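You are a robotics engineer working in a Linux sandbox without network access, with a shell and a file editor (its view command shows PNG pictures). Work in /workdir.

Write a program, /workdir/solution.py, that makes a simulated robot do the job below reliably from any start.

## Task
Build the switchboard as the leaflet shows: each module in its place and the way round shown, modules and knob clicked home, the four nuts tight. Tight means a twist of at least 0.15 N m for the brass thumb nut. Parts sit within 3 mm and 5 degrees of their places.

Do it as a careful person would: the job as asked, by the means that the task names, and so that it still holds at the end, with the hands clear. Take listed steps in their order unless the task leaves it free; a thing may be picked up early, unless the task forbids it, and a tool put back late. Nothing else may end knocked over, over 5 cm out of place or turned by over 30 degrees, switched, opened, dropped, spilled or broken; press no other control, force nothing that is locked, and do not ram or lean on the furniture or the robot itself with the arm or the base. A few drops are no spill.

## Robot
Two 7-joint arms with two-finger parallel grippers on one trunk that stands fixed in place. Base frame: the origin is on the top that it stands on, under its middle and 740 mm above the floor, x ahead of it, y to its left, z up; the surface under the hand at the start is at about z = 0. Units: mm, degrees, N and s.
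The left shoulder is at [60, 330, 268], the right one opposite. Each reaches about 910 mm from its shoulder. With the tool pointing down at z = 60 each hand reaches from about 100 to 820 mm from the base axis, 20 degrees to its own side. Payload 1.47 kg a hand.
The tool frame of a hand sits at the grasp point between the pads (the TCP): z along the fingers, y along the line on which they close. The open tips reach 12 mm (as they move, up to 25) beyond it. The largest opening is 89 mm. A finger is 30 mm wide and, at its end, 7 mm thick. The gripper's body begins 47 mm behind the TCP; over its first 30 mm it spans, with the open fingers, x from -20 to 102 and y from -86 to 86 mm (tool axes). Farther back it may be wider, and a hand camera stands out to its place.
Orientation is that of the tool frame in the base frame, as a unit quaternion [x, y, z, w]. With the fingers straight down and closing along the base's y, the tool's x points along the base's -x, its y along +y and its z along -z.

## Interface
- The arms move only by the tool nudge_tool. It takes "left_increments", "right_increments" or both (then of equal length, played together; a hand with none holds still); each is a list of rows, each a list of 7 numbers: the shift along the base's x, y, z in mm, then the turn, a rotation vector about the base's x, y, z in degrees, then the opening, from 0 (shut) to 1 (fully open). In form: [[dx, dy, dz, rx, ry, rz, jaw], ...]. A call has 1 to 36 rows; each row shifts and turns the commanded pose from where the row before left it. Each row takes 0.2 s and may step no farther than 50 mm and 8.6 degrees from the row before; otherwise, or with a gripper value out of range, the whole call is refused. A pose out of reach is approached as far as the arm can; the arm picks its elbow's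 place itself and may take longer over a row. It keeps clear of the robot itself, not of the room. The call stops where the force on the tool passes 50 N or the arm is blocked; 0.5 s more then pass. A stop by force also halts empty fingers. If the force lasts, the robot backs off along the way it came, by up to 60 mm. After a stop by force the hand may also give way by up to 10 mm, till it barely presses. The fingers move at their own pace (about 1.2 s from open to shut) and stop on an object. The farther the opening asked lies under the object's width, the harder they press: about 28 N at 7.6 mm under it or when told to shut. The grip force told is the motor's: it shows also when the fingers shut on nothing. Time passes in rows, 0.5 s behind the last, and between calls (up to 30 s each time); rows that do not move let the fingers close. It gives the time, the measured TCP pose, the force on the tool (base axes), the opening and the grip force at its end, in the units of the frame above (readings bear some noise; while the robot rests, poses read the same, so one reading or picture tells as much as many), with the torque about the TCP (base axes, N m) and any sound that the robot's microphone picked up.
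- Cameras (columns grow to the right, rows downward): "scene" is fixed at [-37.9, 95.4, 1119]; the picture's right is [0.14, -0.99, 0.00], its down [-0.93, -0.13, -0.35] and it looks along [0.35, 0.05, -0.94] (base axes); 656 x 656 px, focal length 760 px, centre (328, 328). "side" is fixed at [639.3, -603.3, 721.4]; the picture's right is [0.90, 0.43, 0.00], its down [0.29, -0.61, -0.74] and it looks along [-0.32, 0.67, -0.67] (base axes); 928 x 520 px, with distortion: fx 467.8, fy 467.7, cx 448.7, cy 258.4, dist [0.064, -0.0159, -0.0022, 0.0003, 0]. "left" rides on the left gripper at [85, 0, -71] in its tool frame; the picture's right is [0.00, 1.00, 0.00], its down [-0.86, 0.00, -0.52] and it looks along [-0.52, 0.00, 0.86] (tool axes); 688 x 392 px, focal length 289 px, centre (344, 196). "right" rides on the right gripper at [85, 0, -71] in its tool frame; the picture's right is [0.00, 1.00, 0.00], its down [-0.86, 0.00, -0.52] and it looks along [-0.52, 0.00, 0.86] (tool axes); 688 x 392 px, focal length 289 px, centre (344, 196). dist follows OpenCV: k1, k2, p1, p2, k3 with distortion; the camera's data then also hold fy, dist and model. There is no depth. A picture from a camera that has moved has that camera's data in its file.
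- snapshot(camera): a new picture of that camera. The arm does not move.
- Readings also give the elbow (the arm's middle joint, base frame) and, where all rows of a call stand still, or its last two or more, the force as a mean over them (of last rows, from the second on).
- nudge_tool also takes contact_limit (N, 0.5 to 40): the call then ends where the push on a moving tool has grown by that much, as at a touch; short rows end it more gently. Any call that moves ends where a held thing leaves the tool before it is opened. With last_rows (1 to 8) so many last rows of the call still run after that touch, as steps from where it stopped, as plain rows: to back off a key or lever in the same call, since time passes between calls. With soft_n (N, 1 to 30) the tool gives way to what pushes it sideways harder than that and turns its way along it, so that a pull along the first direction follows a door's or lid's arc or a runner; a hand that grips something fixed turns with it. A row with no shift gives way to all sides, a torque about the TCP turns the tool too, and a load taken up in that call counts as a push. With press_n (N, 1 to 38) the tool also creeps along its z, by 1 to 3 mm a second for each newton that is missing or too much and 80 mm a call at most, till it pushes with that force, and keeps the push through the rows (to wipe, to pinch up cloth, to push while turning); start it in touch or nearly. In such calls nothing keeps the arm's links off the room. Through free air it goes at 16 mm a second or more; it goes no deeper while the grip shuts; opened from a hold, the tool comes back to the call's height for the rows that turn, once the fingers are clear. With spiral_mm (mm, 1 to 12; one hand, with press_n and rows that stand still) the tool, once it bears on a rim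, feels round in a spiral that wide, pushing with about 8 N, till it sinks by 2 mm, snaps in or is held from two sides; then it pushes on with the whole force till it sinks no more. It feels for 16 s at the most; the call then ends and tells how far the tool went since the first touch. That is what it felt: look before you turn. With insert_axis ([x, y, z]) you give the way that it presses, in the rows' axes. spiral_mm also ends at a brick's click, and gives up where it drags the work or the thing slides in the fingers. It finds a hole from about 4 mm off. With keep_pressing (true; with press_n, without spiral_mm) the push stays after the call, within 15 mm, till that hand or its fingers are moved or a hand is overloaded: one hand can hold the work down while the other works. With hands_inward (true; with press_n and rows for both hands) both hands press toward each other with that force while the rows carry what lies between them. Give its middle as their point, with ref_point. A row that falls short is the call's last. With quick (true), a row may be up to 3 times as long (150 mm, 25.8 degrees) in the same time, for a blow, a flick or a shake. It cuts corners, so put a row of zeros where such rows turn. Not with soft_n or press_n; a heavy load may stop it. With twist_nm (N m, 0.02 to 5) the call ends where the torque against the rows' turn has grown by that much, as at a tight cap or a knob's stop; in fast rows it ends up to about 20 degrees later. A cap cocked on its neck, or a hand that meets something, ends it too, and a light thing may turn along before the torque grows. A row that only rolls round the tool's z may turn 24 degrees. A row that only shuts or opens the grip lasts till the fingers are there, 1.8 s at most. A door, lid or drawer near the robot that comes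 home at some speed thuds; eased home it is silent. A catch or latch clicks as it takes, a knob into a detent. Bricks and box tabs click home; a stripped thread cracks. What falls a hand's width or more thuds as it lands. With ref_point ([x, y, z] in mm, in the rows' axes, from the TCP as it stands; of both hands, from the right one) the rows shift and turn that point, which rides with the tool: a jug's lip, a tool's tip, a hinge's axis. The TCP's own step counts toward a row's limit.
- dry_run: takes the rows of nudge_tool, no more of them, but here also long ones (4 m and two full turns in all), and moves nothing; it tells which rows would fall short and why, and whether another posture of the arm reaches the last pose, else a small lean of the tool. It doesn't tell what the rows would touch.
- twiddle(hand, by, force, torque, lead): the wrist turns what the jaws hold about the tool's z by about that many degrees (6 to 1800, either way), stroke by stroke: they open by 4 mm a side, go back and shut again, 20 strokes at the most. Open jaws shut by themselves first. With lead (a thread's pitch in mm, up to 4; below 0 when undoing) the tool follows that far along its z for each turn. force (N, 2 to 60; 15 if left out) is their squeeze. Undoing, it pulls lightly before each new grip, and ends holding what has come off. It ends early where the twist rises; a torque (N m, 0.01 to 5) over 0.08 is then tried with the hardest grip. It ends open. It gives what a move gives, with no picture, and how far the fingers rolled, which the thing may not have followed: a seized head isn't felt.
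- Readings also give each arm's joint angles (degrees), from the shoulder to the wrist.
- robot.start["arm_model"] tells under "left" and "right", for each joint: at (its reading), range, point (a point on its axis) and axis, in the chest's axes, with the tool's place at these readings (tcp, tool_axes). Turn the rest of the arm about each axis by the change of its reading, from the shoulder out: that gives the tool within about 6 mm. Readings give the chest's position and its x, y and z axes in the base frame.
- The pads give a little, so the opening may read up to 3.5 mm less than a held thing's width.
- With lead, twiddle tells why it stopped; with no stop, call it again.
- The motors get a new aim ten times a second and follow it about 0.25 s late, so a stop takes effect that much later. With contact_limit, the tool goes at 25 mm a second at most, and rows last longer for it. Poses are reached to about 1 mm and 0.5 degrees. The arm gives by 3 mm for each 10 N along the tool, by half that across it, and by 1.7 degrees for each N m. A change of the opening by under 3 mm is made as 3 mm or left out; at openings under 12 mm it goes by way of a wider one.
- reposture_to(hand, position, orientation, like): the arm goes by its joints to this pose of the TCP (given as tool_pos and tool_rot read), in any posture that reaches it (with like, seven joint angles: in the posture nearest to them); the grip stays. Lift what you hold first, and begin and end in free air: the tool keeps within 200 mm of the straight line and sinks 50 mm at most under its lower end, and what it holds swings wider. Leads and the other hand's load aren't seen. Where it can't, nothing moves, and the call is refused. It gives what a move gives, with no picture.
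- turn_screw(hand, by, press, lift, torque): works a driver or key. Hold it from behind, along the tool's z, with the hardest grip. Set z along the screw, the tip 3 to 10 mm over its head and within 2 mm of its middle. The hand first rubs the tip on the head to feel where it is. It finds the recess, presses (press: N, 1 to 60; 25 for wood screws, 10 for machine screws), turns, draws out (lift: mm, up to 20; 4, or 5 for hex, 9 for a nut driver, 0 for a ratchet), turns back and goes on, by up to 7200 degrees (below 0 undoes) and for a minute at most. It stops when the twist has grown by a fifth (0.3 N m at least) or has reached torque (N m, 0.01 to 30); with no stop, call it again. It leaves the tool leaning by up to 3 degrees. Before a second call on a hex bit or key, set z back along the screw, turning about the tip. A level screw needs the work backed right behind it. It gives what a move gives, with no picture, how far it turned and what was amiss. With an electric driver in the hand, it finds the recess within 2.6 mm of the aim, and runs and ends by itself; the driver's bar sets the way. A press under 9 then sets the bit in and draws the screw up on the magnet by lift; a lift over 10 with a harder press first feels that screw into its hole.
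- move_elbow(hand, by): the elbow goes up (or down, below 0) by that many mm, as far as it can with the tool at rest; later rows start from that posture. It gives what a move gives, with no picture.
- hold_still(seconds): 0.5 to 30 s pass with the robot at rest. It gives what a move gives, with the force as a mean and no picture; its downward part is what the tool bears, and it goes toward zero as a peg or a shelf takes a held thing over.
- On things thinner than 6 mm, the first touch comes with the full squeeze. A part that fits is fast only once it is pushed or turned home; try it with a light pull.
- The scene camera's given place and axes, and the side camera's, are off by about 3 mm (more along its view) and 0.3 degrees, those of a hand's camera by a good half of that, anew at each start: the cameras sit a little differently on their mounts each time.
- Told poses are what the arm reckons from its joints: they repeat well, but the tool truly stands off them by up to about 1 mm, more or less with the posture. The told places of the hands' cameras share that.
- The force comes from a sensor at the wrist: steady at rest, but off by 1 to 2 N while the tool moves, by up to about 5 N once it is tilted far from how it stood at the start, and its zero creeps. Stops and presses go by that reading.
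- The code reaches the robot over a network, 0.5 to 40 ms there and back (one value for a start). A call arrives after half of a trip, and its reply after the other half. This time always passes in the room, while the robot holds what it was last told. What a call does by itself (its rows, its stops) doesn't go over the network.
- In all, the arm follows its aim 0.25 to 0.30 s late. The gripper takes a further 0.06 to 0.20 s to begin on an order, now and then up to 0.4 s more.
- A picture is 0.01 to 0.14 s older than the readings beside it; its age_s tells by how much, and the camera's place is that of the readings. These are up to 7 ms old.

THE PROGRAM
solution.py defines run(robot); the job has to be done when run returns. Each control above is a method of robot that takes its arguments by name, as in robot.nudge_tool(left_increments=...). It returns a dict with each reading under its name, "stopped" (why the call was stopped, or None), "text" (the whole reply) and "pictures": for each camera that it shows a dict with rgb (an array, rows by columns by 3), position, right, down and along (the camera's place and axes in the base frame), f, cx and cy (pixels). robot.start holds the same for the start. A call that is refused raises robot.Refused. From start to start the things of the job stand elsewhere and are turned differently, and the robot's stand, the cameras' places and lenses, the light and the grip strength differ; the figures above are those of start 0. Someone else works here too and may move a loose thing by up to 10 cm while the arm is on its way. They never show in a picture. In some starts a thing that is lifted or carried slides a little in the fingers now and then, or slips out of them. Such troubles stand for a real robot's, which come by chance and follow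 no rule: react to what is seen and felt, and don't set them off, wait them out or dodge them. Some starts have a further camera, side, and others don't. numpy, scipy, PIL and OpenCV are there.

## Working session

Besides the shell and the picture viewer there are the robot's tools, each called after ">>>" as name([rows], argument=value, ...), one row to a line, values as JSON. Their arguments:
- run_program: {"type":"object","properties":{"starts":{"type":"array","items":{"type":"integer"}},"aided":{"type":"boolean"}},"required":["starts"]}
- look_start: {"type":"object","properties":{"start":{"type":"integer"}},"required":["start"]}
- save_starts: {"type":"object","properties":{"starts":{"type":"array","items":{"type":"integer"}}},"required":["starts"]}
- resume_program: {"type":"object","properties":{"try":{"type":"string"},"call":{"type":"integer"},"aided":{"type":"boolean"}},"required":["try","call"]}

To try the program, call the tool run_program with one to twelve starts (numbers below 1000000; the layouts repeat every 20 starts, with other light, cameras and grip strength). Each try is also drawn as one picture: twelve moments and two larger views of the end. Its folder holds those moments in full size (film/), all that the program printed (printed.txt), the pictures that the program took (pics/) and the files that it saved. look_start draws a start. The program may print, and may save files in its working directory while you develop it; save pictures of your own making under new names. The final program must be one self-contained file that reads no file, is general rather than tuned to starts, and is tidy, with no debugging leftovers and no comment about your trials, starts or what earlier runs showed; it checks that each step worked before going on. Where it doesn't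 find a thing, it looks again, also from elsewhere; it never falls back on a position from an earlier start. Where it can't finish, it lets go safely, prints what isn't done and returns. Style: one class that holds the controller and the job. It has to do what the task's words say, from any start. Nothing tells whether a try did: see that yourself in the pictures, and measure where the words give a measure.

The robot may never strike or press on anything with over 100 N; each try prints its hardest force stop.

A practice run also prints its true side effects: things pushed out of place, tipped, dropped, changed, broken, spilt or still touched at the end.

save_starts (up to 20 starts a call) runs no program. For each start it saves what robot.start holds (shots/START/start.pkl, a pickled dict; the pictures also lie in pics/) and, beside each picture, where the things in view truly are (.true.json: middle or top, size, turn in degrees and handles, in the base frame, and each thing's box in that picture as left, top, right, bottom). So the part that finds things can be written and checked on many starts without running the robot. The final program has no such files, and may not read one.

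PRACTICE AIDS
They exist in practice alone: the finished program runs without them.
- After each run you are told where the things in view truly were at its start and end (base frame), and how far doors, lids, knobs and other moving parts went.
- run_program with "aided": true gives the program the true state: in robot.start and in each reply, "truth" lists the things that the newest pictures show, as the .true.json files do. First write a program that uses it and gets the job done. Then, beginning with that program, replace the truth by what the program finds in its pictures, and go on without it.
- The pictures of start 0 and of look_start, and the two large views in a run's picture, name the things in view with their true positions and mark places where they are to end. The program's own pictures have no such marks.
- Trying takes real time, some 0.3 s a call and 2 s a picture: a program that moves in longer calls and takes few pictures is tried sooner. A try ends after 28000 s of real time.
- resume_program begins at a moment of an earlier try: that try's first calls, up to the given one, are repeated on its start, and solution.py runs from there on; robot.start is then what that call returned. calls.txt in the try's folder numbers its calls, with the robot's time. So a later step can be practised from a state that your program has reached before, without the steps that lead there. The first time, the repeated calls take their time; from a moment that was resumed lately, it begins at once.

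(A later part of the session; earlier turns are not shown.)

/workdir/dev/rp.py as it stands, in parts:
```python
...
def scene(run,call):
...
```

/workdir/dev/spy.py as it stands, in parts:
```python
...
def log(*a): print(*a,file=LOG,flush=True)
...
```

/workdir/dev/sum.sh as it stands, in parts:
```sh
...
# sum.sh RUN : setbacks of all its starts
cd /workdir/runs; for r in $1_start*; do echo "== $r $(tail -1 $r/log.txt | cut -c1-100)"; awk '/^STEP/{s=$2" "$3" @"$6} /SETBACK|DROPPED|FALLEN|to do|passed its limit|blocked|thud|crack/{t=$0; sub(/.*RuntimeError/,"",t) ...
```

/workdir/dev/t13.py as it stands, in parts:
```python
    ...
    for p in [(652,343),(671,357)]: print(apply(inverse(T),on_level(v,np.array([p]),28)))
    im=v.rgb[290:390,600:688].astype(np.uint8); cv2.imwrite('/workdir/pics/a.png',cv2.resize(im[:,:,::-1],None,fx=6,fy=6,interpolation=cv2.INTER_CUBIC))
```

```bash
cd /workdir/runs/029_start23; n=$(grep -n "isn't felt" log.txt | head -1 | cut -d: -f1); sed -n "$((n-62)),$((n+40))p" log.txt | grep -v '^    [a-z0-9]* at' | cut -c1-230
```

```text
  #376 499s nudge r 272.8 -143.5 88.3 155.9 0.2 0.1 F 1.0 0.4 4.3 T -0.01 -0.04 0.00 w 0.0 g 21.9    
  #377 500s nudge r 273.1 -143.6 88.2 155.9 0.1 0.1 F -1.7 1.3 5.8 T 0.03 0.02 0.00 w 0.0 g 22.1    
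  #378 501s nudge r 273.1 -143.1 87.8 155.9 0.2 -0.0 F -1.1 0.4 9.2 T 0.01 0.04 0.02 w 0.0 g 22.5    
  #379 501s nudge r 273.4 -142.7 87.2 155.9 0.2 0.1 F -1.6 -0.6 11.3 T 0.02 0.07 0.01 w 0.0 g 21.7    
  #380 502s nudge r 273.2 -142.6 86.7 155.9 0.4 0.0 F -1.0 -2.3 15.0 T -0.04 0.04 0.05 w 0.0 g 21.8    
  #381 503s nudge r 273.3 -142.7 86.5 155.9 0.3 -0.1 F -3.6 -0.8 19.5 T -0.04 0.09 0.01 w 0.0 g 22.1    
  #382 504s nudge r 273.2 -142.7 86.3 155.9 0.4 -0.2 F -3.0 -2.3 23.4 T -0.08 0.08 0.02 w 0.0 g 21.2    
  #383 504s nudge r 273.0 -142.6 85.6 155.9 0.5 -0.2 F -1.2 -3.4 24.3 T -0.09 0.04 0.06 w 0.0 g 22.3    
  #384 505s nudge r 272.5 -143.8 81.8 155.8 0.4 -0.3 F -2.5 -2.3 22.0 T -0.06 -0.02 -0.02 w 0.0 g 21.6   snap 
  #385 506s nudge r 272.3 -144.1 89.0 155.9 0.1 0.3 F 0.0 0.0 0.7 T 0.00 0.00 0.00 w 0.0 g 21.7    
  #386 507s nudge r 271.4 -144.9 135.7 155.9 0.2 0.2 F 0.0 0.0 1.0 T 0.00 -0.01 -0.01 w 0.0 g 22.2    
STEP 8 rocker after call 386 cpu 67
  move right cost 2.61 put from 481 -453 30 83 -24 0 to 540 -441 31 -90 60 0
  #387 510s nudge r 271.5 -144.7 135.4 155.9 0.1 0.3 F -0.1 0.2 0.8 T -0.04 -0.01 -0.01 w 58.3 g 0.0    
  #388 513s repos r 481.1 -451.7 109.6 83.1 -23.8 0.0 F -0.2 -0.1 0.4 T -0.01 -0.02 -0.05 w 58.3 g 0.0    
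  #389 snapshot
  #390 515s nudge r 481.6 -452.3 70.4 83.1 -23.8 0.0 F -0.1 0.0 0.3 T -0.02 -0.01 -0.04 w 58.3 g 0.1    
  #391 517s nudge r 481.5 -453.1 29.9 83.1 -23.8 0.0 F 0.0 0.0 0.6 T -0.05 0.01 -0.03 w 58.3 g 0.1 {'contact_limit': 6}   
  #392 519s nudge r 481.4 -453.2 29.9 82.6 -23.8 -0.0 F -0.3 0.1 0.9 T -0.04 -0.03 -0.04 w 44.8 g 27.5    
  #393 520s nudge r 481.1 -452.6 110.4 82.7 -23.7 0.0 F -0.4 -0.2 0.1 T 0.01 -0.04 -0.05 w 44.8 g 27.4    
  #394 reposture_to REFUSED it found no way there; nothing moved
  #395 523s repos r 510.9 -444.0 104.3 176.2 -3.4 -41.0 F -0.3 -0.1 0.4 T -0.05 -0.03 -0.08 w 44.8 g 27.2    
  #396 526s repos r 540.2 -441.4 111.1 -89.9 59.8 0.1 F -0.4 0.0 0.1 T -0.05 -0.03 -0.12 w 44.8 g 27.2    
  #397 snapshot
    grip 0.0 1.4 0.5 -0.2 0.6 0.2 part z -17.9 1.4 30.9 err 0.6 0.2 0.1 yaw -0.3 tilt 0
  #398 527s nudge r 539.4 -441.4 111.1 -89.5 59.2 0.2 F -0.1 0.0 0.0 T -0.04 -0.01 -0.09 w 44.8 g 27.3    
  #399 529s nudge r 538.5 -441.0 60.8 -89.4 59.3 0.3 F -0.2 0.1 0.1 T -0.06 -0.02 -0.09 w 44.8 g 27.6 {'contact_limit': 8}   
  #400 532s nudge r 539.4 -441.5 31.2 -89.4 59.3 0.3 F -0.3 0.1 0.9 T -0.05 0.01 -0.08 w 44.8 g 27.2 {'contact_limit': 3} stopped in row 8 (right hand): the force on the tool changed by as much as was asked; the commanded pose now
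  #401 532s nudge r 539.4 -441.5 31.2 -89.4 59.3 0.3 F -0.2 0.0 0.9 T -0.06 -0.01 -0.10 w 44.8 g 27.2    
  #402 534s nudge r 539.4 -441.5 31.2 -89.4 59.3 0.3 F -0.1 -0.1 0.7 T -0.09 -0.01 -0.08 w 58.0 g 0.1    
  #403 535s nudge r 539.0 -440.8 111.0 -89.5 59.2 0.2 F 0.0 -0.1 0.0 T 0.00 0.00 -0.07 w 58.0 g 0.1    
STEP 8 rocker after call 403 cpu 70
  move right cost 1.48 fit from 540 -424 44 -90 -0 0 to 214 -118 72 156 -0 0
  #404 536s repos r 539.8 -423.9 124.8 -90.2 -0.0 -0.2 F 0.0 0.0 0.8 T -0.01 0.00 -0.01 w 58.0 g 0.1    
  #405 snapshot
  #406 538s nudge r 540.6 -425.0 85.2 -90.2 0.2 -0.0 F 0.0 -0.1 1.1 T 0.00 0.01 0.00 w 58.0 g 0.1    
  #407 540s nudge r 540.6 -424.9 45.1 -90.2 0.2 -0.0 F 0.0 -0.1 0.9 T 0.00 0.00 -0.01 w 58.0 g 0.1 {'contact_limit': 6}   
  #408 542s nudge r 540.6 -424.8 45.2 -90.2 0.2 -0.0 F -0.2 -0.2 1.1 T 0.02 -0.02 -0.01 w 44.8 g 26.6    
  #409 543s nudge r 540.2 -424.6 125.5 -90.2 0.2 -0.0 F -0.1 -0.3 0.5 T 0.04 -0.03 -0.02 w 44.8 g 27.3    
  #410 548s repos r 214.3 -118.2 124.3 155.7 -0.0 0.0 F 0.1 -0.1 0.7 T 0.00 0.01 -0.01 w 44.8 g 26.9    
  #411 snapshot
    grip 1.8 -0.9 0.5 0.1 0.2 -0.1 part z 1.8 -0.9 44.9 err 1.3 -0.1 0.3 yaw -0.3 tilt 0
  #412 550s nudge r 213.1 -119.8 126.0 155.7 -0.0 0.0 F 0.0 -0.1 0.7 T 0.00 0.00 -0.01 w 44.8 g 27.9    
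  #413 553s nudge r 213.6 -119.0 86.4 155.7 -0.0 0.0 F -0.6 0.1 2.0 T 0.00 -0.01 -0.01 w 44.8 g 27.2 {'contact_limit': 3.5} stopped in row 12 (right hand): the force on the tool changed by as much as was asked; the commanded pose 
  #414 snapshot
    close: m 0.9 seen
  #415 554s nudge r 213.3 -119.4 86.0 155.7 0.1 -0.1 F -0.1 -0.2 4.3 T -0.06 0.00 -0.01 w 44.8 g 27.3    
  #416 555s nudge r 213.3 -119.3 85.5 155.8 -0.0 0.0 F -0.4 -0.5 5.2 T 0.00 0.01 -0.01 w 44.8 g 27.0    
  #417 556s nudge r 213.6 -119.1 84.7 155.8 0.0 0.1 F -1.1 -1.1 7.6 T -0.03 0.02 -0.01 w 44.8 g 27.3    
  #418 556s nudge r 213.5 -119.2 84.7 155.7 0.1 -0.1 F -0.1 -0.5 8.4 T 0.00 0.02 -0.02 w 44.8 g 27.7    
  #419 557s nudge r 213.5 -119.2 84.2 155.8 0.1 -0.1 F -0.7 -1.3 10.5 T -0.03 0.01 0.00 w 44.8 g 26.7    
  #420 558s nudge r 213.3 -119.7 79.9 155.8 0.1 -0.1 F 0.6 0.5 5.5 T 0.02 -0.01 -0.01 w 44.8 g 27.1    
  #421 559s nudge r 212.5 -120.6 79.9 155.8 -0.0 0.0 F 0.2 0.5 1.7 T 0.03 -0.03 0.00 w 44.8 g 27.4    
  #422 560s nudge r 212.1 -118.2 82.0 156.1 -0.2 -0.4 F 0.1 -0.3 1.6 T 0.03 0.02 -0.01 w 49.6 g 1.2  stopped in row 1 (right hand): the force on the tool passed its limit at 372 N (the readings are from after the stop); the comman
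  #423 561s nudge r 212.0 -117.7 106.2 156.0 -0.3 -0.6 F -0.1 -0.3 0.8 T 0.02 -0.02 -0.01 w 54.0 g 0.0    
  #424 562s nudge r 212.5 -115.9 111.2 156.1 -0.3 -0.8 F -3.3 -1.5 12.2 T -0.06 0.10 0.01 w 10.8 g 27.4    
  #425 563s nudge r 214.1 -115.3 111.8 156.3 -0.7 -0.6 F -12.5 -0.9 23.6 T 0.03 0.43 0.01 w 10.8 g 28.3    
  #426 564s nudge r 213.9 -115.5 111.7 156.3 -0.6 -0.6 F -0.6 -0.5 1.9 T 0.00 0.06 -0.01 w 10.8 g 27.5 {'contact_limit': 3} stopped in row 2 (right hand): the force on the tool changed by as much as was asked; the commanded pose n
SETBACK RuntimeError("the part isn't felt in its place")
STEP 8 rocker after call 426 cpu 73
  #427 567s repos r 215.1 -23.1 115.2 89.9 31.3 0.2 F 0.4 0.0 1.5 T 0.11 0.03 -0.02 w 10.8 g 27.8    
  #428 snapshot
  #429 reposture_to REFUSED it found no way there; nothing moved
  #430 571s repos r 251.9 -109.1 115.4 -165.6 -21.3 -1.0 F -0.1 -0.6 1.2 T 0.07 -0.09 -0.06 w 0.0 g 21.7  stopped (right hand): the held thing left the tool; the commanded pose is now the measured one  
SETBACK RuntimeError('the right arm was stopped on its way')
STEP 8 rocker after call 430 cpu 74
  #431 575s repos r 215.1 -23.1 115.5 89.9 31.2 -0.2 F 0.0 0.5 1.7 T 0.05 -0.02 0.02 w 0.0 g 21.9    
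  #432 snapshot
  #433 582s repos r 282.9 -187.4 115.6 -45.2 30.9 -0.0 F -0.3 -0.4 1.0 T -0.02 -0.09 -0.08 w 0.0 g 21.6    
  #434 snapshot
  inspect rocker 213 -120 73
  #435 591s repos r 213.1 -23.8 175.9 89.8 31.3 -0.1 F 0.2 -0.1 1.4 T 0.09 0.00 -0.01 w 0.0 g 21.5    
  #436 snapshot
  #437 599s repos r 281.0 -187.4 175.8 -45.0 31.2 0.3 F -0.4 -0.4 0.8 T -0.02 -0.09 -0.09 w 0.0 g 21.6    
  #438 snapshot
  inspect rocker 200 -87 0
  #439 610s repos r 200.3 9.3 175.8 90.2 31.2 0.2 F 0.4 -0.1 1.6 T 0.12 0.03 -0.01 w 0.0 g 21.2    
  #440 snapshot
  #441 618s repos r 267.9 -154.6 176.0 -45.0 31.1 0.0 F -0.2 -0.7 0.7 T 0.03 -0.05 -0.09 w 0.0 g 21.9    
  #442 snapshot
  inspect rocker 400 -87 0
  #443 630s repos r 400.1 10.1 175.8 89.9 31.0 -0.2 F 0.0 0.1 1.3 T 0.08 -0.01 0.01 w 0.0 g 21.7    
  #444 snapshot
  #445 636s repos r 399.7 -183.3 175.3 -90.4 31.3 -0.2 F -0.1 -0.3 0.5 T 0.00 -0.01 -0.05 w 0.0 g 21.7    
  #446 snapshot
  inspect rocker 200 -320 0
  #447 648s repos r 199.5 -224.5 175.5 90.0 31.1 -0.1 F 0.2 -0.1 1.6 T 0.11 0.00 -0.01 w 0.0 g 21.7    
  #448 snapshot
  move right cost 2.74 put from 372 -414 30 -152 -24 0 to 520 -421 31 -90 60 0
  #449 654s nudge r 199.6 -224.5 175.5 90.0 31.2 0.0 F 0.2 -0.3 1.5 T 0.11 0.00 0.00 w 57.6 g 0.1    
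```

```bash
cd /workdir/runs; ls 029_start23/pics | awk -F_ '$1>=405 && $1<=440' | tr '\n' ' '; echo; sed -n '418,426p' 029_start23/calls.txt | cut -c1-300; grep -l thud 02*/log.txt; grep -n "thud" 02*/log.txt | cut -c1-330 | head; grep -h "passed its limit" 02*/log.txt | sed -E 's/.*limit at ([0-9]+) N.*/\1/' | sort -n | tr '\n' ' '
```

```text
431_right.json 431_right.png 439_right.json 439_right.png 
418 557.2 s nudge_tool
419 558.0 s nudge_tool
420 558.7 s nudge_tool
421 559.6 s nudge_tool
422 560.9 s nudge_tool
423 562.4 s nudge_tool
424 563.1 s nudge_tool
425 564.0 s nudge_tool
426 566.6 s reposture_to
023_start7/log.txt
025_start19/log.txt
029_start10/log.txt
029_start14/log.txt
029_start23/log.txt
023_start7/log.txt:610:  #444 639s nudge l 292.6 187.7 118.8 43.4 0.3 -0.5 F 0.3 0.1 -0.5 T 0.00 0.04 -0.01 w 46.4 g 27.9 {'contact_limit': 3.5} stopped in row 4 (left hand): the force on the tool changed by as much as was asked; the commanded pose now lies on the row's line, as far along as the tool got thud 
025_start19/log.txt:936:  #688 1011s nudge r 332.4 -170.9 87.0 -27.1 -0.6 0.0 F 0.2 0.1 0.4 T -0.02 0.01 -0.02 w 0.0 g 22.5   thud, thud, thud 
029_start10/log.txt:1388:  #1043 2146s repos l 384.5 23.6 116.7 179.7 -0.0 -0.2 F -0.8 0.0 -0.5 T -0.03 -0.11 -0.01 w 0.0 g 22.7  stopped (left hand): the held thing left the tool; the commanded pose is now the measured one thud 
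029_start14/log.txt:677:  #375 1031s repos l 473.1 313.1 143.1 -174.7 0.5 -0.3 F -0.2 -1.8 -0.6 T 0.20 -0.05 0.00 w 7.6 g 1.9  stopped (left hand): the held thing left the tool; the commanded pose is now the measured one thud 
029_start23/log.txt:549:  #422 560s nudge r 212.1 -118.2 82.0 156.1 -0.2 -0.4 F 0.1 -0.3 1.6 T 0.03 0.02 -0.01 w 49.6 g 1.2  stopped in row 1 (right hand): the force on the tool passed its limit at 372 N (the readings are from after the stop); the commanded pose is now the measured one pop, pop, pop, thud, thud, thud 
029_start23/log.txt:991:  #732 1213s repos r 444.8 -616.4 125.6 30.4 0.0 0.4 F -0.2 -0.5 1.2 T 0.05 -0.04 -0.02 w 12.0 g 1.2  stopped (right hand): the held thing left the tool; the commanded pose is now the measured one thud 
029_start23/log.txt:1056:  #774 1274s nudge l 229.0 -126.3 140.1 151.6 0.4 -0.6 F 0.5 0.1 -1.2 T 0.01 0.09 0.00 w 45.2 g 27.6   thud 
50 50 50 50 50 50 52 54 55 55 65 67 78 372 
```

```bash
cd /workdir/runs; grep -n "#422" 029_start23/log.txt | cut -c100-600; cat ../dev/mont.py | head -20
```

```text
 1.2  stopped in row 1 (right hand): the force on the tool passed its limit at 372 N (the readings are from after the stop); the commanded pose is now the measured one pop, pop, pop, thud, thud, thud 
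import sys,cv2,numpy as np
# mont.py out cols scale files...
out,cols,sc=sys.argv[1],int(sys.argv[2]),float(sys.argv[3])
ims=[]
for f in sys.argv[4:]:
    crop=None
    if ':' in f: f,c=f.split(':'); crop=[int(x) for x in c.split(',')]
    im=cv2.imread(f)
    if crop: im=im[crop[1]:crop[3],crop[0]:crop[2]]
    im=cv2.resize(im,None,fx=sc,fy=sc,interpolation=cv2.INTER_CUBIC if sc>=1 else cv2.INTER_AREA)
    cv2.putText(im,f.split('/')[-1][:-4],(3,12),0,0.45,(0,255,255),1)
    ims.append(im)
H=max(i.shape[0] for i in ims);W=max(i.shape[1] for i in ims)
ims=[cv2.copyMakeBorder(i,0,H-i.shape[0],0,W-i.shape[1],0) for i in ims]
while len(ims)%cols: ims.append(ims[0]*0)
cv2.imwrite(out,np.vstack([np.hstack(ims[i:i+cols]) for i in range(0,len(ims),cols)]))
```

```bash
cd /workdir/runs; sed -n '905,937p' 025_start19/log.txt | cut -c1-200; ls 029_start23/pics | awk -F_ '$1>=400 && $1<=445' | tr '\n' ' '; ls 029_start23/pics | head -8;  ls 029_start23/pics | wc -l; cat ../dev/rp.py
```

```text
  #668 968s nudge r 357.9 -297.8 110.0 -135.9 -23.7 -0.1 F 0.4 0.5 -0.1 T -0.07 0.03 -0.03 w 44.7 g 15.2    
  #669 972s repos r 468.7 -242.8 111.0 -59.6 59.9 0.6 F -1.4 0.2 -1.0 T 0.05 -0.07 -0.18 w 44.7 g 27.0    
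  #670 snapshot
    nut at 394.1 39.4 0.0 -8.4 -0.0 0.0 q 0.67 m 0.60 from 377 no truth
    nut at 474.6 25.8 0.0 -161.4 -0.0 0.0 q 0.66 m 0.60 from 358 no truth
    knob at 448.1 -34.7 0.0 -169.0 -0.0 0.0 q 0.63 m 0.75 from 313 err 0.1 -0.7 0.0 yaw -69.0 tilt 0
    grip 0.8 -0.2 0.9 -0.2 1.3 -0.1 part z -17.1 -0.2 31.3 err -0.6 0.8 -0.6 yaw -0.2 tilt 1
  #671 974s nudge r 469.2 -243.0 111.2 -60.1 58.5 0.0 F -1.5 0.5 -1.3 T 0.07 -0.05 -0.17 w 44.7 g 26.9    
  #672 976s nudge r 469.2 -243.0 61.0 -60.2 58.7 0.0 F -1.3 0.4 -1.0 T 0.03 -0.07 -0.16 w 44.7 g 27.0 {'contact_limit': 8}   
  #673 979s nudge r 470.0 -243.0 30.1 -60.3 58.7 -0.1 F -1.3 0.5 -0.1 T 0.00 -0.06 -0.15 w 44.7 g 27.3 {'contact_limit': 3} stopped in row 8 (right hand): the force on the tool changed by as much as w
  #674 980s nudge r 468.8 -243.0 30.2 -60.3 58.7 -0.1 F -1.2 0.4 -0.6 T 0.02 -0.06 -0.16 w 44.7 g 27.3    
  #675 981s nudge r 468.8 -243.0 30.1 -60.2 58.7 0.0 F -1.2 0.4 -0.6 T 0.01 -0.06 -0.15 w 58.0 g 0.0    
  #676 982s nudge r 468.8 -242.7 110.2 -60.4 58.6 -0.2 F -1.3 0.6 -1.3 T 0.09 -0.02 -0.15 w 58.0 g 0.1    
STEP 12 rocker after call 676 cpu 114
  move right cost 1.00 fit from 460 -228 44 120 -0 0 to 331 -171 72 -27 -0 0
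  #677 988s repos r 460.0 -227.9 124.1 120.0 0.1 0.1 F -0.4 0.6 0.4 T -0.11 -0.06 -0.04 w 58.0 g 0.0    
  #678 snapshot
    rocker at 459.0 -227.5 0.0 119.8 -0.0 0.0 q 0.62 m 0.87 from 210 err -1.0 0.5 -0.0 yaw -0.2 tilt 0
  #679 989s nudge r 458.4 -227.5 84.2 120.1 -0.1 0.2 F -0.2 0.4 0.5 T -0.08 -0.04 -0.03 w 58.0 g 0.0    
  #680 991s nudge r 459.0 -226.9 45.0 120.1 -0.1 0.1 F -0.3 0.4 0.1 T -0.06 -0.06 -0.04 w 58.0 g 0.0 {'contact_limit': 6}   
  #681 993s nudge r 458.9 -226.9 45.0 119.7 -0.1 0.1 F -0.3 0.4 0.6 T -0.08 -0.07 -0.03 w 44.7 g 27.4    
  #682 994s nudge r 458.3 -227.9 125.2 119.7 -0.1 0.1 F -0.1 0.4 0.0 T -0.07 -0.04 -0.04 w 44.7 g 27.5    
  #683 999s repos r 331.6 -170.4 124.5 -27.1 0.1 -0.1 F -0.5 0.4 0.1 T -0.07 -0.08 -0.03 w 44.7 g 27.0    
  #684 snapshot
    12 at 278.3 -102.2 0.0 -26.8 -0.0 0.0 q 0.54 m 0.93 from 197 err -0.7 -0.2 -0.8 yaw -179.8 tilt 0
    cover at 211.7 -388.4 14.0 92.0 -0.0 0.0 q 0.88 m 0.93 from 316 err -0.3 0.6 -0.5 yaw -180.0 tilt 0
    grip 1.8 -0.0 0.6 0.1 0.3 -0.2 part z 1.8 -0.0 45.0 err 0.0 0.3 0.4 yaw 0.1 tilt 0
  #685 1001s nudge r 333.5 -171.4 125.3 -27.1 -0.4 0.1 F 0.0 0.4 -0.1 T -0.07 -0.02 -0.04 w 44.7 g 26.9    
  #686 1004s nudge r 331.0 -171.1 86.9 -26.9 -0.2 -0.7 F -3.2 4.8 -2.4 T 0.22 0.25 -0.10 w 34.8 g 0.0 {'contact_limit': 3.5} stopped in row 12 (right hand): the force on the tool changed by as much as
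  #687 snapshot
    close: m 0.23 UNSEEN
  #688 1011s nudge r 332.4 -170.9 87.0 -27.1 -0.6 0.0 F 0.2 0.1 0.4 T -0.02 0.01 -0.02 w 0.0 g 22.5   thud, thud, thud 
SETBACK RuntimeError('the rocker slipped out of the fingers')
400_right.json 400_right.png 403_right.json 403_right.png 431_right.json 431_right.png 439_right.json 439_right.png 000_left.json
000_left.png
000_right.json
000_right.png
000_scene.json
000_scene.png
000_side.json
000_side.png
306
"""replay of a look: s,pic=scene(run,call)"""
from sol import *
import json,re,__main__
from PIL import Image
def load(f):
    d=json.load(open(f[:-4]+'.json')); d['rgb']=np.array(Image.open(f).convert('RGB')); return d
class R:
    class Refused(Exception): pass
def scene(run,call):
    d=f'/workdir/runs/{run}'; L=open(d+'/log.txt').read().split('\n')
    snaps=[int(l.split()[0][1:]) for l in L if l.endswith(' snapshot')]
    f=sorted(glob.glob(d+'/pics/*.png'),key=lambda f:int(os.path.basename(f).split('_')[0]))[-len(snaps):][snaps.index(call)]
    pic=load(f); hand=f.split('_')[-1][:-4]
    s=Switchboard.__new__(Switchboard); s.robot=R(); s.robot.snapshot=lambda camera:{'pictures':{camera:pic}}
    if os.path.exists(d+'/looks.pkl'):
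        vars(s).update(pickle.loads(pickle.load(open(d+'/looks.pkl','rb'))[call])); s.arm=s.arms[s.hand]; return s,pic
    n=max(k for k in (int(g.split('_')[-1][:-4]) for g in glob.glob(d+'/state_*.pkl')) if k<call)
    vars(s).update(pickle.load(open(f'{d}/state_{n}.pkl','rb'))); s.hand=hand; s.arm=s.arms[hand]
    i=L.index(f'  #{call} snapshot'); prev=[l for l in L[:i] if ' F ' in l][-1]; w=float(prev.split(' w ')[1].split()[0])
    cam=pose(pic['position']); cam[:3,:3]=Rotation.from_matrix(np.c_[pic['right'],pic['down'],pic['along']]).as_matrix()
    c=pose(CAMERA_PLACE); a=np.radians(CAMERA_LEAN); c[:3,:3]=np.array([[0,1,0],[-np.cos(a),0,-np.sin(a)],[-np.sin(a),0,np.cos(a)]]).T
    v=[float(x) for x in prev.split(' F ')[0].split()[-6:]]; T=tool_pose(v[:3],*v[3:])
    s.readings={hand+'_tool_pos':T[:3,3],hand+'_tool_rot':Rotation.from_matrix(T[:3,:3]).as_quat(),hand+'_width':w}; s.arm.aim=T
    g=[l for l in L[i:i+12] if l.startswith('    grip')]
    if float(prev.split(' g ')[1].split()[0])>10 and w>5 and g:
        j=max(k for k in range(i) if L[k].startswith('  move')); mv=L[j]
        tool0=[float(x) for x in mv.split('from')[1].split('to')[0].split()]; T0=tool_pose(tool0[:3],*tool0[3:])
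        part=min(s.loose,key=lambda t:norm(centre(t)[:2]-apply(T0,(0,0,20))[:2]))
        gr=min(grasps_of(part.kind),key=lambda q:norm(difference(part.frame@q.tool,T0)))
        s.loose=[t for t in s.loose if t is not part]; s.held=Record(kind=part.kind,grasp=gr,grip=inverse(gr.tool),origin=part.frame)
    return s,pic
def show(t): return f"{t.kind} {tool_numbers(t.frame@DOWNWARD).round(1)} q {t.quality:.2f} m {t.match:.2f} shown {t.shown:.2f} from {t.seen_from:.0f}"
if __name__=='__main__':
    ims=[]
    for a in sys.argv[1:]:
        run,call=a.split(':'); s,pic=scene(run,int(call)); v=s.snapshot(); items=[]
        if s.held:
            try: s.check_grip(v)
            except RuntimeError as e: print(e)
            items.append((shape_of(s.held.kind),s.tool()@s.held.grip))
        s.close_off(v); b=s.board; now=appraised([v],b.kind,b.frame,b.quality); print(a,s.held and s.held.kind,show(now)); now=identified([v],b); print('   ->',show(now))
        ims.append(draw(v,items+[(shape_of(b.kind),now.frame)],scale=1.25))
    sheet(ims,2)
```

```bash
cd /workdir/dev; cat > t33.py <<'EOF'
"""force against height in each module insertion"""
import re,sys,glob,numpy as np
def rows(run):
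    L=open(run+'/log.txt').read().split('\n'); kind=None
    for i,l in enumerate(L):
        if l.startswith('STEP'): step,kind=int(l.split()[1]),l.split()[2]
        if "'contact_limit': 3.5" in l and 1<=step<=12:
            def P(l):
                t=l.split(); k=t.index('F'); return dict(n=t[0],h=t[3],p=np.array(t[4:10],float),F=np.array(t[k+1:k+4],float),w=float(t[t.index('w')+1]),snap='snap' in l[40:],l=l)
            top=P(L[i-1]); z0=top['p'][2]-52.6; seq=[]
            for m in L[i:i+90]:
                if m.startswith(('STEP','SETB')): break
                if ' F ' in m: seq.append(P(m))
            yield step,kind,top,z0,seq
if __name__=='__main__':
  for run in sys.argv[1:]:
    for step,kind,top,z0,seq in rows('../runs/'+run):
        held=[s for s in seq if 44<s['w']<46]; after=[s for s in seq if s['w']<40]
        c=np.radians(top['p'][3]); R=np.array([[np.cos(c),np.sin(c)],[-np.sin(c),np.cos(c)]])
        d=R@(held[-1]['p'][:2]-top['p'][:2]) if held else [0,0]
        print(run[4:],step,kind[:4],top['h'],' '.join(f"{s['p'][2]-z0:.0f}:{s['F'][2]-top['F'][2]:.0f}" for s in held[:-1] or held),f"d {d[0]:.1f} {d[1]:.1f}",'|',
              (lambda k:f"{after[2]['p'][2]-after[k]['p'][2]:.1f} at {after[k-1]['F'][2]:.0f}")(next(k for k,s in enumerate(after) if s['snap'])) if any(s['snap'] for s in after) and len(after)>2 else '')
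EOF
python t33.py 029_start22 029_start39 029_start33 029_start15 029_start17 | cut -c1-150
```

```text
start22 1 char r 16:0 16:2 12:-0 13:0 12:0 10:0 9:0 7:0 d 1.2 -0.1 | 1.3 at 27
start22 2 fan r 16:0 14:0 13:0 12:0 12:0 10:0 9:0 7:0 d 0.5 -0.2 | 1.1 at 28
start22 3 sock l 17:-0 16:0 14:-0 13:0 12:0 11:0 10:-0 8:-0 7:0 d 0.1 -0.0 | 1.4 at 30
start22 4 sock l 7:0 d 0.0 0.8 | 1.2 at 30
start22 5 lamp r 15:1 14:2 14:4 13:5 13:6 13:8 12:9 9:5 8:5 d -0.2 0.5 | 6.2 at 23
start22 6 brea l 13:-0 13:3 13:5 13:7 12:8 12:9 9:5 8:7 d 0.6 -0.1 | 6.0 at 21
start22 7 rock l 14:1 14:3 13:4 13:6 12:7 9:4 9:3 8:6 8:8 d 0.4 0.8 | 7.2 at 19
start22 8 rock l 16:-0 15:-0 14:1 14:2 13:4 13:6 13:9 12:11 7:6 d 0.3 -0.3 | 6.7 at 25
start22 9 rock l 14:0 14:3 14:5 13:6 13:8 10:3 8:2 8:6 d -1.0 0.5 | 6.5 at 21
start22 10 rock l 12:-3 12:-2 12:-0 12:5 11:4 10:4 8:4 8:6 d -0.1 0.6 | 7.0 at 22
start22 11 rock l 17:0 16:0 15:1 14:4 14:5 13:6 13:7 13:10 8:4 d 0.1 0.9 | 6.7 at 23
start22 12 rock r 13:-1 13:0 13:4 13:5 13:6 12:7 10:3 9:3 8:5 d 0.2 0.0 | 6.8 at 14
start39 1 char r 8:0 d 0.2 -0.1 | 1.4 at 21
start39 2 fan l 7:0 d -0.7 0.4 | 1.2 at 25
start39 3 sock l 8:0 d -0.1 -0.6 | 1.5 at 21
start39 4 sock l 7:-0 d 0.2 0.0 | 1.2 at 25
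start39 5 lamp r 12:-0 12:3 12:5 12:6 12:8 11:10 11:12 7:6 d 0.1 -0.5 | 6.3 at 18
start39 6 brea l 13:1 13:3 13:4 12:6 12:8 10:4 9:4 7:5 d 0.4 -0.3 | 6.2 at 14
start39 7 rock r 13:-1 14:2 13:4 12:6 11:4 9:3 8:4 d 0.2 0.4 | 6.8 at 12
start39 8 rock r 20:-0 19:-0 18:1 17:3 17:4 15:3 14:4 13:3 11:3 11:5 10:6 10:8 9:10 8:13 8:17 d 0.2 -0.1 | 2.6 at 13
start39 9 rock l 17:0 17:1 15:0 14:2 14:4 14:4 13:6 12:7 11:5 9:4 8:5 8:5 7:8 7:11 d -0.6 -0.6 | 6.3 at 18
start39 10 rock r 14:0 14:3 13:4 13:6 13:8 12:10 9:5 8:5 d -0.1 -0.6 | 7.5 at 26
start39 11 rock r 15:0 14:1 14:1 13:3 12:6 12:7 11:7 8:4 8:6 d 0.9 -0.9 | 7.1 at 19
start39 12 rock r 11:-3 11:-3 10:-2 10:3 9:4 8:3 7:4 d 0.5 0.9 | 5.9 at 14
start33 1 char r 7:0 d 0.0 0.0 | 1.2 at 17
start33 2 fan r 7:0 d 0.6 -0.4 | 1.4 at 28
start33 3 sock r 7:1 d -0.3 -0.1 | 0.8 at 26
start33 4 sock l 7:0 d 0.1 -0.2 | 1.4 at 22
start33 5 lamp l 20:0 20:2 18:0 17:2 17:4 17:6 16:7 16:9 13:4 11:3 10:5 10:9 10:11 9:15 d -0.3 -0.2 | 5.4 at 19
start33 6 brea l 12:-2 12:-2 12:0 12:3 10:3 9:4 9:4 7:6 d 0.7 0.3 | 5.7 at 15
start33 7 rock l 13:-1 14:2 14:5 13:6 12:4 10:4 9:3 8:4 d 0.1 0.3 | 6.0 at 14
start33 8 rock l 13:0 13:2 13:6 13:8 12:9 10:5 8:4 d -0.3 0.0 | 7.3 at 25
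start33 9 rock r 13:-0 14:2 14:4 13:5 13:6 13:7 10:3 8:3 d 0.6 0.1 | 5.7 at 16
start33 10 rock l 16:0 15:0 14:3 14:4 13:5 13:6 13:8 9:4 8:6 d 0.2 0.3 | 7.4 at 20
start33 11 rock l 13:1 13:3 12:5 12:7 12:7 10:5 8:4 7:4 d -0.3 -0.1 | 5.8 at 17
start33 12 rock l 12:-2 14:3 13:4 13:6 11:4 10:3 8:3 7:5 d 0.2 0.2 | 5.3 at 14
start15 1 char l 7:-0 d 0.8 -0.2 | 1.2 at 28
start15 2 fan l 7:-0 d 0.5 -0.6 | 1.4 at 24
start15 3 sock r 7:0 d 0.1 0.4 | 1.4 at 18
start15 4 sock l 7:0 d -0.3 -0.2 | 1.4 at 20
start15 5 lamp l 13:1 13:3 13:5 13:7 12:8 9:5 7:3 d -0.1 0.0 | 7.1 at 25
start15 6 brea l 14:1 14:3 13:5 13:7 12:8 12:9 8:6 7:5 d 0.4 0.0 | 5.3 at 17
start15 7 rock l 13:0 13:3 13:4 13:6 12:8 10:5 8:3 7:3 d -0.1 0.1 | 6.7 at 23
start15 8 rock l 13:2 13:3 12:5 11:6 11:6 9:4 8:4 7:4 d -0.5 -0.2 | 6.6 at 12
start15 9 rock l 14:1 13:3 13:5 12:6 12:7 11:9 8:4 7:6 6:6 d -0.0 -0.3 | 6.0 at 24
start15 10 rock l 14:0 14:3 13:5 13:6 12:7 12:9 9:4 8:5 d -0.3 0.3 | 7.0 at 17
start15 11 rock r 12:-1 12:-0 12:4 12:5 12:6 10:4 8:3 8:4 d 0.4 -0.7 | 6.3 at 12
start15 12 rock r 12:-1 13:3 13:5 12:6 12:8 10:5 8:3 8:5 7:6 d -0.1 0.2 | 6.8 at 22
start17 1 char r 7:-0 d 0.6 0.7 | 1.2 at 17
start17 2 fan r 7:-0 d 0.0 -0.4 | 1.4 at 20
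start17 3 sock l 7:0 d -0.1 0.3 | 1.2 at 29
start17 4 sock l 6:0 d -0.0 0.7 | 1.4 at 25
start17 5 lamp r 12:-0 13:2 13:4 12:5 12:7 12:8 12:9 7:5 d -0.5 -0.4 | 6.0 at 18
start17 6 brea l 13:-1 14:3 13:5 12:7 12:7 10:4 9:4 8:3 d 0.2 0.3 | 6.2 at 14
start17 7 rock r 14:1 14:2 13:4 13:6 12:7 12:8 11:9 7:6 d 0.9 0.0 | 7.1 at 32
start17 8 rock r 13:1 14:3 13:4 13:6 13:7 12:8 12:10 7:4 d 0.5 0.1 | 6.8 at 26
start17 9 rock r 11:-3 11:-3 10:-2 10:2 10:4 9:4 8:4 8:4 d -0.2 0.1 | 6.5 at 13
start17 10 rock l 14:0 14:0 13:2 12:4 12:5 11:6 11:7 9:4 7:3 d 0.4 0.7 | 6.6 at 22
start17 11 rock l 13:0 13:3 13:4 13:6 12:8 10:5 7:3 d 0.6 -0.1 | 6.6 at 30
start17 12 rock l 14:0 13:2 13:5 12:6 12:8 9:4 7:3 d -0.5 -0.7 | 6.7 at 31
```

```bash
cd /workdir/runs/029_start14; grep -nE "STEP|SETBACK|FALLEN|DROPPED|socket at|grip |move " log.txt | awk -F: '$1>205 && $1<720' | cut -c1-150 | head -60; echo; sed -n '425,456p' log.txt | grep -v '^    [a-z0-9]* at' | cut -c1-170
```

```text
214:STEP 3 socket after call 142 cpu 48
215:  move right cost 1.00 fit from 180 33 44 -120 -0 0 to 345 181 72 -107 -0 0
219:    socket at 180.3 33.5 0.0 59.5 -0.0 0.0 q 0.81 m 0.88 from 212 err 1.3 -0.5 0.0 yaw -0.5 tilt 0
225:SETBACK RuntimeError('the socket slipped out of the fingers')
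226:STEP 3 socket after call 150 cpu 48
367:    socket at 484.0 672.1 0.0 2.4 -0.0 0.0 q 0.68 m 0.94 from 314 err 1.0 -0.9 0.0 yaw 0.4 tilt 0
407:    socket at 483.5 672.4 0.0 2.2 -0.0 0.0 q 0.61 m 0.88 from 308 err 0.5 -0.6 0.0 yaw 0.2 tilt 0
411:    socket at 483.6 672.2 0.0 2.0 -0.0 0.0 q 0.63 m 0.95 from 228 err 0.6 -0.8 0.0 yaw -0.0 tilt 0
416:    socket at 483.6 672.2 0.0 2.5 -0.0 0.0 q 0.74 m 0.96 from 228 err 0.6 -0.8 0.0 yaw 0.5 tilt 0
419:  FALLEN
420:    socket at 487.1 672.7 0.6 1.7 -7.1 0.9 q 0.56 m 0.88 from 227 err 2.4 -0.6 0.5 yaw -0.3 tilt 0
421:  move left cost 1.32 fit from 482 672 45 -178 7 -1 to 345 181 72 -107 -0 0
426:    socket at 486.8 672.8 0.6 2.0 -7.1 0.9 q 0.48 m 0.74 from 218 err 2.1 -0.5 0.5 yaw 0.0 tilt 0
438:    grip -4.5 1.1 -0.3 -0.7 -7.1 0.4 part z -4.5 1.1 44.2 err 0.7 -0.5 0.7 yaw -0.5 tilt 7
456:SETBACK RuntimeError("the socket didn't go into its place")
463:STEP 3 socket after call 270 cpu 179
464:  move left cost 1.30 fit from 484 672 44 3 -0 0 to 345 181 72 73 -0 0
467:    socket at 487.3 673.1 0.0 1.8 -0.0 0.0 q 0.67 m 0.79 from 215 err 1.3 0.1 0.0 yaw -0.2 tilt 0
477:    grip 0.1 -0.8 3.0 0.1 -2.0 -0.1 part z 0.1 -0.8 47.4 err 0.8 0.1 0.9 yaw 0.3 tilt 1
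494:SETBACK RuntimeError("the socket didn't go into its place")
501:STEP 3 socket after call 295 cpu 182
502:  move left cost 1.38 fit from 481 672 45 -178 7 -1 to 344 180 72 -107 -0 0
505:    socket at 488.1 673.6 0.0 1.6 0.1 0.1 q 0.65 m 0.72 from 217 err 1.2 -0.4 -0.0 yaw -0.4 tilt 0
506:SETBACK RuntimeError("the socket wasn't seen where it lay")
507:STEP 3 socket after call 297 cpu 183
516:    socket at 488.6 673.5 0.0 1.7 0.1 0.1 q 0.58 m 0.96 from 287 err 1.7 -0.5 -0.0 yaw -0.3 tilt 0
536:    socket at 488.3 673.5 0.0 1.5 0.1 0.1 q 0.66 m 0.94 from 317 err 1.3 -0.5 -0.0 yaw -0.5 tilt 0
545:    socket at 487.9 674.1 0.0 1.4 0.1 0.1 q 0.75 m 0.84 from 285 err 0.9 0.0 -0.0 yaw -0.6 tilt 0
569:    socket at 487.4 674.4 0.0 2.4 0.1 0.1 q 0.61 m 0.92 from 395 err 0.4 0.4 -0.0 yaw 0.4 tilt 0
666:  move left cost 1.10 fit from 487 674 44 2 0 0 to 344 180 72 73 -0 0
672:    socket at 488.1 673.7 0.0 2.0 0.1 0.1 q 0.65 m 0.81 from 213 err 1.1 -0.4 -0.0 yaw -0.0 tilt 0
678:SETBACK RuntimeError('the socket slipped out of the fingers')
679:STEP 3 socket after call 375 cpu 292
685:    socket at 449.1 242.4 0.0 -82.6 -0.0 0.0 q 0.73 m 0.73 from 310 err 1.1 -0.6 0.0 yaw -0.6 tilt 0
697:    socket at 449.9 242.5 0.0 -82.4 -0.0 0.0 q 0.66 m 0.74 from 280 err 1.9 -0.5 0.0 yaw -0.4 tilt 0
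715:    socket at 448.7 242.9 0.0 -81.9 -0.0 0.0 q 0.61 m 0.82 from 302 err 0.7 -0.1 0.0 yaw 0.1 tilt 0

  #248 628s nudge l 481.4 672.1 85.3 -177.8 7.1 -1.2 F 0.3 0.3 0.0 T -0.03 0.02 0.01 w 57.5 g 0.1    
  #249 631s nudge l 481.3 671.8 45.0 -177.8 7.0 -1.1 F 0.6 0.0 0.0 T 0.00 0.05 0.01 w 57.5 g 0.0 {'contact_limit': 6}   
  #250 632s nudge l 481.2 672.0 45.1 -177.8 7.1 -1.1 F 0.2 0.5 0.2 T -0.07 0.01 0.00 w 44.8 g 27.4    
  #251 634s nudge l 480.6 671.6 125.5 -177.8 7.0 -1.1 F -0.1 0.6 -0.5 T -0.07 -0.04 -0.01 w 44.8 g 27.1    
  #252 637s repos l 344.6 180.5 124.0 -107.0 -0.2 0.0 F 0.4 0.3 0.1 T -0.02 0.05 0.00 w 44.8 g 27.5    
  #253 snapshot
    grip -4.5 1.1 -0.3 -0.7 -7.1 0.4 part z -4.5 1.1 44.2 err 0.7 -0.5 0.7 yaw -0.5 tilt 7
  #254 640s nudge l 344.2 180.0 125.0 -106.5 7.3 -0.6 F 0.2 0.6 -0.5 T -0.08 0.01 0.00 w 44.8 g 27.3    
  #255 641s nudge l 344.4 179.4 119.4 -106.5 7.2 -0.6 F 0.1 0.4 -0.2 T -0.05 0.01 0.01 w 44.8 g 27.3 {'contact_limit': 3.5} stopped in row 4 (left hand): the force on the
  #256 snapshot
    close: m 0.91 seen
  #257 642s nudge l 344.1 179.7 119.4 -106.6 7.1 -0.5 F 0.3 0.2 2.5 T -0.07 0.07 0.01 w 44.8 g 27.3    
  #258 643s nudge l 344.3 179.6 119.4 -106.5 7.1 -0.7 F -0.8 1.1 5.6 T -0.04 0.14 -0.01 w 44.8 g 26.7    
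  #259 644s nudge l 344.1 179.7 119.4 -106.6 7.1 -0.5 F 0.1 0.0 6.7 T -0.10 0.13 0.01 w 44.8 g 27.4    
  #260 645s nudge l 344.2 179.6 119.4 -106.5 7.2 -0.6 F 0.0 2.4 9.6 T 0.03 0.22 -0.03 w 44.8 g 27.5    
  #261 646s nudge l 344.4 179.5 119.3 -106.6 7.1 -0.7 F -2.1 1.8 13.9 T 0.02 0.34 -0.01 w 44.8 g 27.5    
  #262 646s nudge l 343.2 180.4 119.5 -106.5 7.1 -0.5 F 0.4 -0.6 1.2 T -0.04 0.08 0.02 w 44.8 g 27.5    
  #263 663s nudge l 345.0 181.2 118.1 -106.9 7.0 -1.1 F -3.1 0.6 7.4 T 0.12 0.16 0.06 w 44.8 g 27.2 {'press_n': 14, 'spiral_mm': 3, 'insert_axis': [0, 0, -1]}   
  #264 snapshot
    close: m 0.91 seen
SETBACK RuntimeError("the socket didn't go into its place")
```

```bash
cd /workdir/runs/029_start14; grep -E "^STEP|SETBACK|DROPPED|FALLEN|limit at" log.txt | sed -n '10,75p' | sed -E 's/RuntimeError//; s/ F .* g [0-9.]+//; s/after call/@/' | cut -c1-110 | paste -sd'|' | fold -w 4000
```

```text
SETBACK ("the socket didn't go into its place")|STEP 3 socket @ 270 cpu 179|SETBACK ("the socket didn't go into its place")|STEP 3 socket @ 295 cpu 182|SETBACK ("the socket wasn't seen where it lay")|STEP 3 socket @ 297 cpu 183|SETBACK ('the socket slipped out of the fingers')|STEP 3 socket @ 375 cpu 292|STEP 3 socket @ 463 cpu 405|SETBACK ("the socket didn't go into its place")|STEP 3 socket @ 568 cpu 504|SETBACK ("the socket didn't go into its place")|STEP 3 socket @ 674 cpu 625|SETBACK ("the socket didn't go into its place")|STEP 3 socket @ 764 cpu 741|SETBACK ('the socket slipped out of the fingers')|STEP 3 socket @ 844 cpu 864|SETBACK ("the socket didn't go into its place")|STEP 3 socket @ 949 cpu 998|SETBACK ("the socket didn't go into its place")|STEP 3 socket @ 1040 cpu 1120|SETBACK ("the socket didn't go into its place")|STEP 3 socket @ 1131 cpu 1232|SETBACK ('the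 socket slipped out of the fingers')|STEP 3 socket @ 1207 cpu 1330|STEP 3 socket @ 1295 cpu 1429|SETBACK ("the socket didn't go into its place")|STEP 3 socket @ 1386 cpu 1516|SETBACK ("the socket didn't go into its place")|STEP 3 socket @ 1481 cpu 1631|SETBACK ('the socket slipped out of the fingers')|STEP 3 socket @ 1562 cpu 1729|  DROPPED IN|SETBACK ("the part isn't felt in its place")|STEP 3 socket @ 1572 cpu 1730|  DROPPED IN|STEP 4 socket @ 1588 cpu 1735|STEP 4 socket @ 1603 cpu 1737|STEP 5 lamp @ 1628 cpu 1739|STEP 5 lamp @ 1643 cpu 1740|STEP 6 breaker @ 1680 cpu 1743|STEP 6 breaker @ 1697 cpu 1745|STEP 6 breaker @ 1713 cpu 1747|STEP 7 rocker @ 1747 cpu 1749|STEP 7 rocker @ 1764 cpu 1753|  #1806 5660s nudge l 278.4 216.8 82.5 -106.8 -0.3 0.9  stopped in row 1 (left hand): the force on the tool pa|STEP 8 rocker @ 1808 cpu 1755|STEP 8 rocker @ 1824 cpu 1762|STEP 9 rocker @ 1866 cpu 1765|STEP 9 rocker @ 1883 cpu 1769|STEP 10 rocker @ 1920 cpu 1772|STEP 10 rocker @ 1935 cpu 1776|STEP 10 rocker @ 1949 cpu 1780|STEP 11 rocker @ 1986 cpu 1783|STEP 11 rocker @ 2001 cpu 1787|STEP 11 rocker @ 2017 cpu 1789|STEP 12 rocker @ 2052 cpu 1793|STEP 12 rocker @ 2067 cpu 1795|STEP 12 rocker @ 2082 cpu 1796|STEP 13 knob @ 2121 cpu 1799|STEP 14 cover @ 2161 cpu 1804|STEP 15 nut @ 2180 cpu 1807|STEP 16 nut @ 2235 cpu 1811|STEP 17 nut @ 2294 cpu 1816|STEP 18 nut @ 2352 cpu 1824|STEP 18 nut @ 2369 cpu 1827
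```

```bash
cd /workdir/runs/029_start14; sed -n '214,262p' log.txt | cut -c1-150 | grep -v "^    rocker\|^    nut\|^    lamp\|^    cover\|^    knob\|^    break"; cd ../../dev; python - <<'EOF'
import sys; sys.argv=['x']
from rp import *
import re
L=open('/workdir/runs/029_start14/log.txt').read().split('\n')
snaps=[int(l.split()[0][1:]) for l in L if l.endswith(' snapshot')]
print([s for s in snaps if 148<s<175], [s for s in snaps if 1555<s<1590])
EOF
```

```text
STEP 3 socket after call 142 cpu 48
  move right cost 1.00 fit from 180 33 44 -120 -0 0 to 345 181 72 -107 -0 0
  #143 237s nudge r 286.4 244.7 134.8 -106.6 0.2 -0.0 F -0.4 -0.4 0.1 T 0.05 -0.06 -0.01 w 58.0 g 0.1    
  #144 239s repos r 179.6 33.1 124.6 -119.7 0.2 0.1 F -0.6 -0.3 0.2 T 0.06 -0.07 -0.01 w 58.0 g 0.1    
  #145 snapshot
    socket at 180.3 33.5 0.0 59.5 -0.0 0.0 q 0.81 m 0.88 from 212 err 1.3 -0.5 0.0 yaw -0.5 tilt 0
  #146 240s nudge r 180.7 33.4 84.1 -120.3 -0.1 0.1 F -0.6 -0.7 0.1 T 0.10 -0.09 -0.01 w 58.0 g 0.0    
  #147 243s nudge r 180.4 33.4 44.6 -120.3 -0.1 0.1 F -0.3 -0.6 0.0 T 0.08 -0.05 0.01 w 58.0 g 0.0 {'contact_limit': 6}   
  #148 245s nudge r 180.4 33.4 44.7 -120.3 -0.1 0.1 F -0.2 -0.8 0.2 T 0.10 -0.03 0.00 w 44.8 g 27.6    
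  #149 246s nudge r 180.3 33.1 124.8 -120.3 -0.1 0.1 F -0.2 -0.5 -0.5 T 0.07 -0.03 0.00 w 44.8 g 27.7    
  #150 248s repos r 346.4 181.2 125.0 -106.5 0.1 -0.1 F -0.5 -0.3 0.0 T 0.04 -0.06 -0.01 w 12.0 g 1.2  stopped (right hand): the held thing left the t
SETBACK RuntimeError('the socket slipped out of the fingers')
STEP 3 socket after call 150 cpu 48
  #151 251s repos r 297.7 -406.9 450.1 162.2 0.2 -0.0 F -0.5 -0.1 0.1 T 0.03 -0.08 0.00 w 0.0 g 22.2    
  #152 254s repos l 413.2 248.8 115.6 44.7 31.1 -0.1 F 0.4 0.4 0.0 T -0.04 0.04 0.00 w 0.0 g 22.5    
  #153 snapshot
  #154 261s repos l 277.2 112.8 115.8 -134.7 31.0 0.1 F 0.1 0.6 -0.2 T -0.08 0.01 -0.02 w 0.0 g 22.9    
  #155 snapshot
  inspect socket 346 181 125
  #156 267s repos l 414.0 249.5 175.2 45.2 31.0 0.2 F 0.2 0.5 0.0 T -0.06 0.02 0.00 w 0.0 g 23.1    
  #157 snapshot
  #158 275s repos l 278.4 113.3 175.8 -134.8 31.3 0.1 F 0.0 0.7 -0.4 T -0.07 -0.01 -0.04 w 0.0 g 22.1    
  #159 snapshot
  inspect socket 400 213 0
  #160 287s repos l 468.2 281.7 175.6 45.3 31.0 0.4 F 0.1 0.6 -0.2 T -0.08 0.01 0.02 w 0.0 g 22.9    
  #161 snapshot
  #162 295s repos l 331.9 145.5 175.8 -135.5 31.1 -0.4 F 0.1 0.9 -0.4 T -0.09 -0.01 -0.05 w 0.0 g 22.8    
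  #163 snapshot
  inspect socket 200 213 0
  #164 307s repos l 267.9 281.6 175.3 45.1 30.9 0.1 F 0.3 0.3 -0.4 T -0.05 0.05 -0.02 w 0.0 g 22.8    
  #165 snapshot
  #166 316s repos l 199.8 117.5 175.6 -90.0 31.2 -0.2 F 0.2 0.5 0.0 T -0.06 0.03 0.02 w 0.0 g 22.5    
  #167 snapshot
  inspect socket 400 -22 0
[153, 155, 157, 159, 161, 163, 165, 167, 169, 171, 173] [1557, 1564, 1566, 1574, 1576, 1586, 1588]
```

```bash
cd /workdir/dev; python - <<'EOF'
import sys; sys.argv=['x']
from rp import *
ims=[]
for c in (153,155,157,159,256,1564):
    s,pic=scene('029_start14',c); im=pic['rgb'][...,::-1].copy(); cv2.putText(im,str(c),(5,18),0,0.6,(0,255,255),2); ims.append(im)
cv2.imwrite('/workdir/pics/a.png',np.vstack([np.hstack(ims[i:i+2]) for i in (0,2,4)]))
EOF
```

```text
(no output)
```

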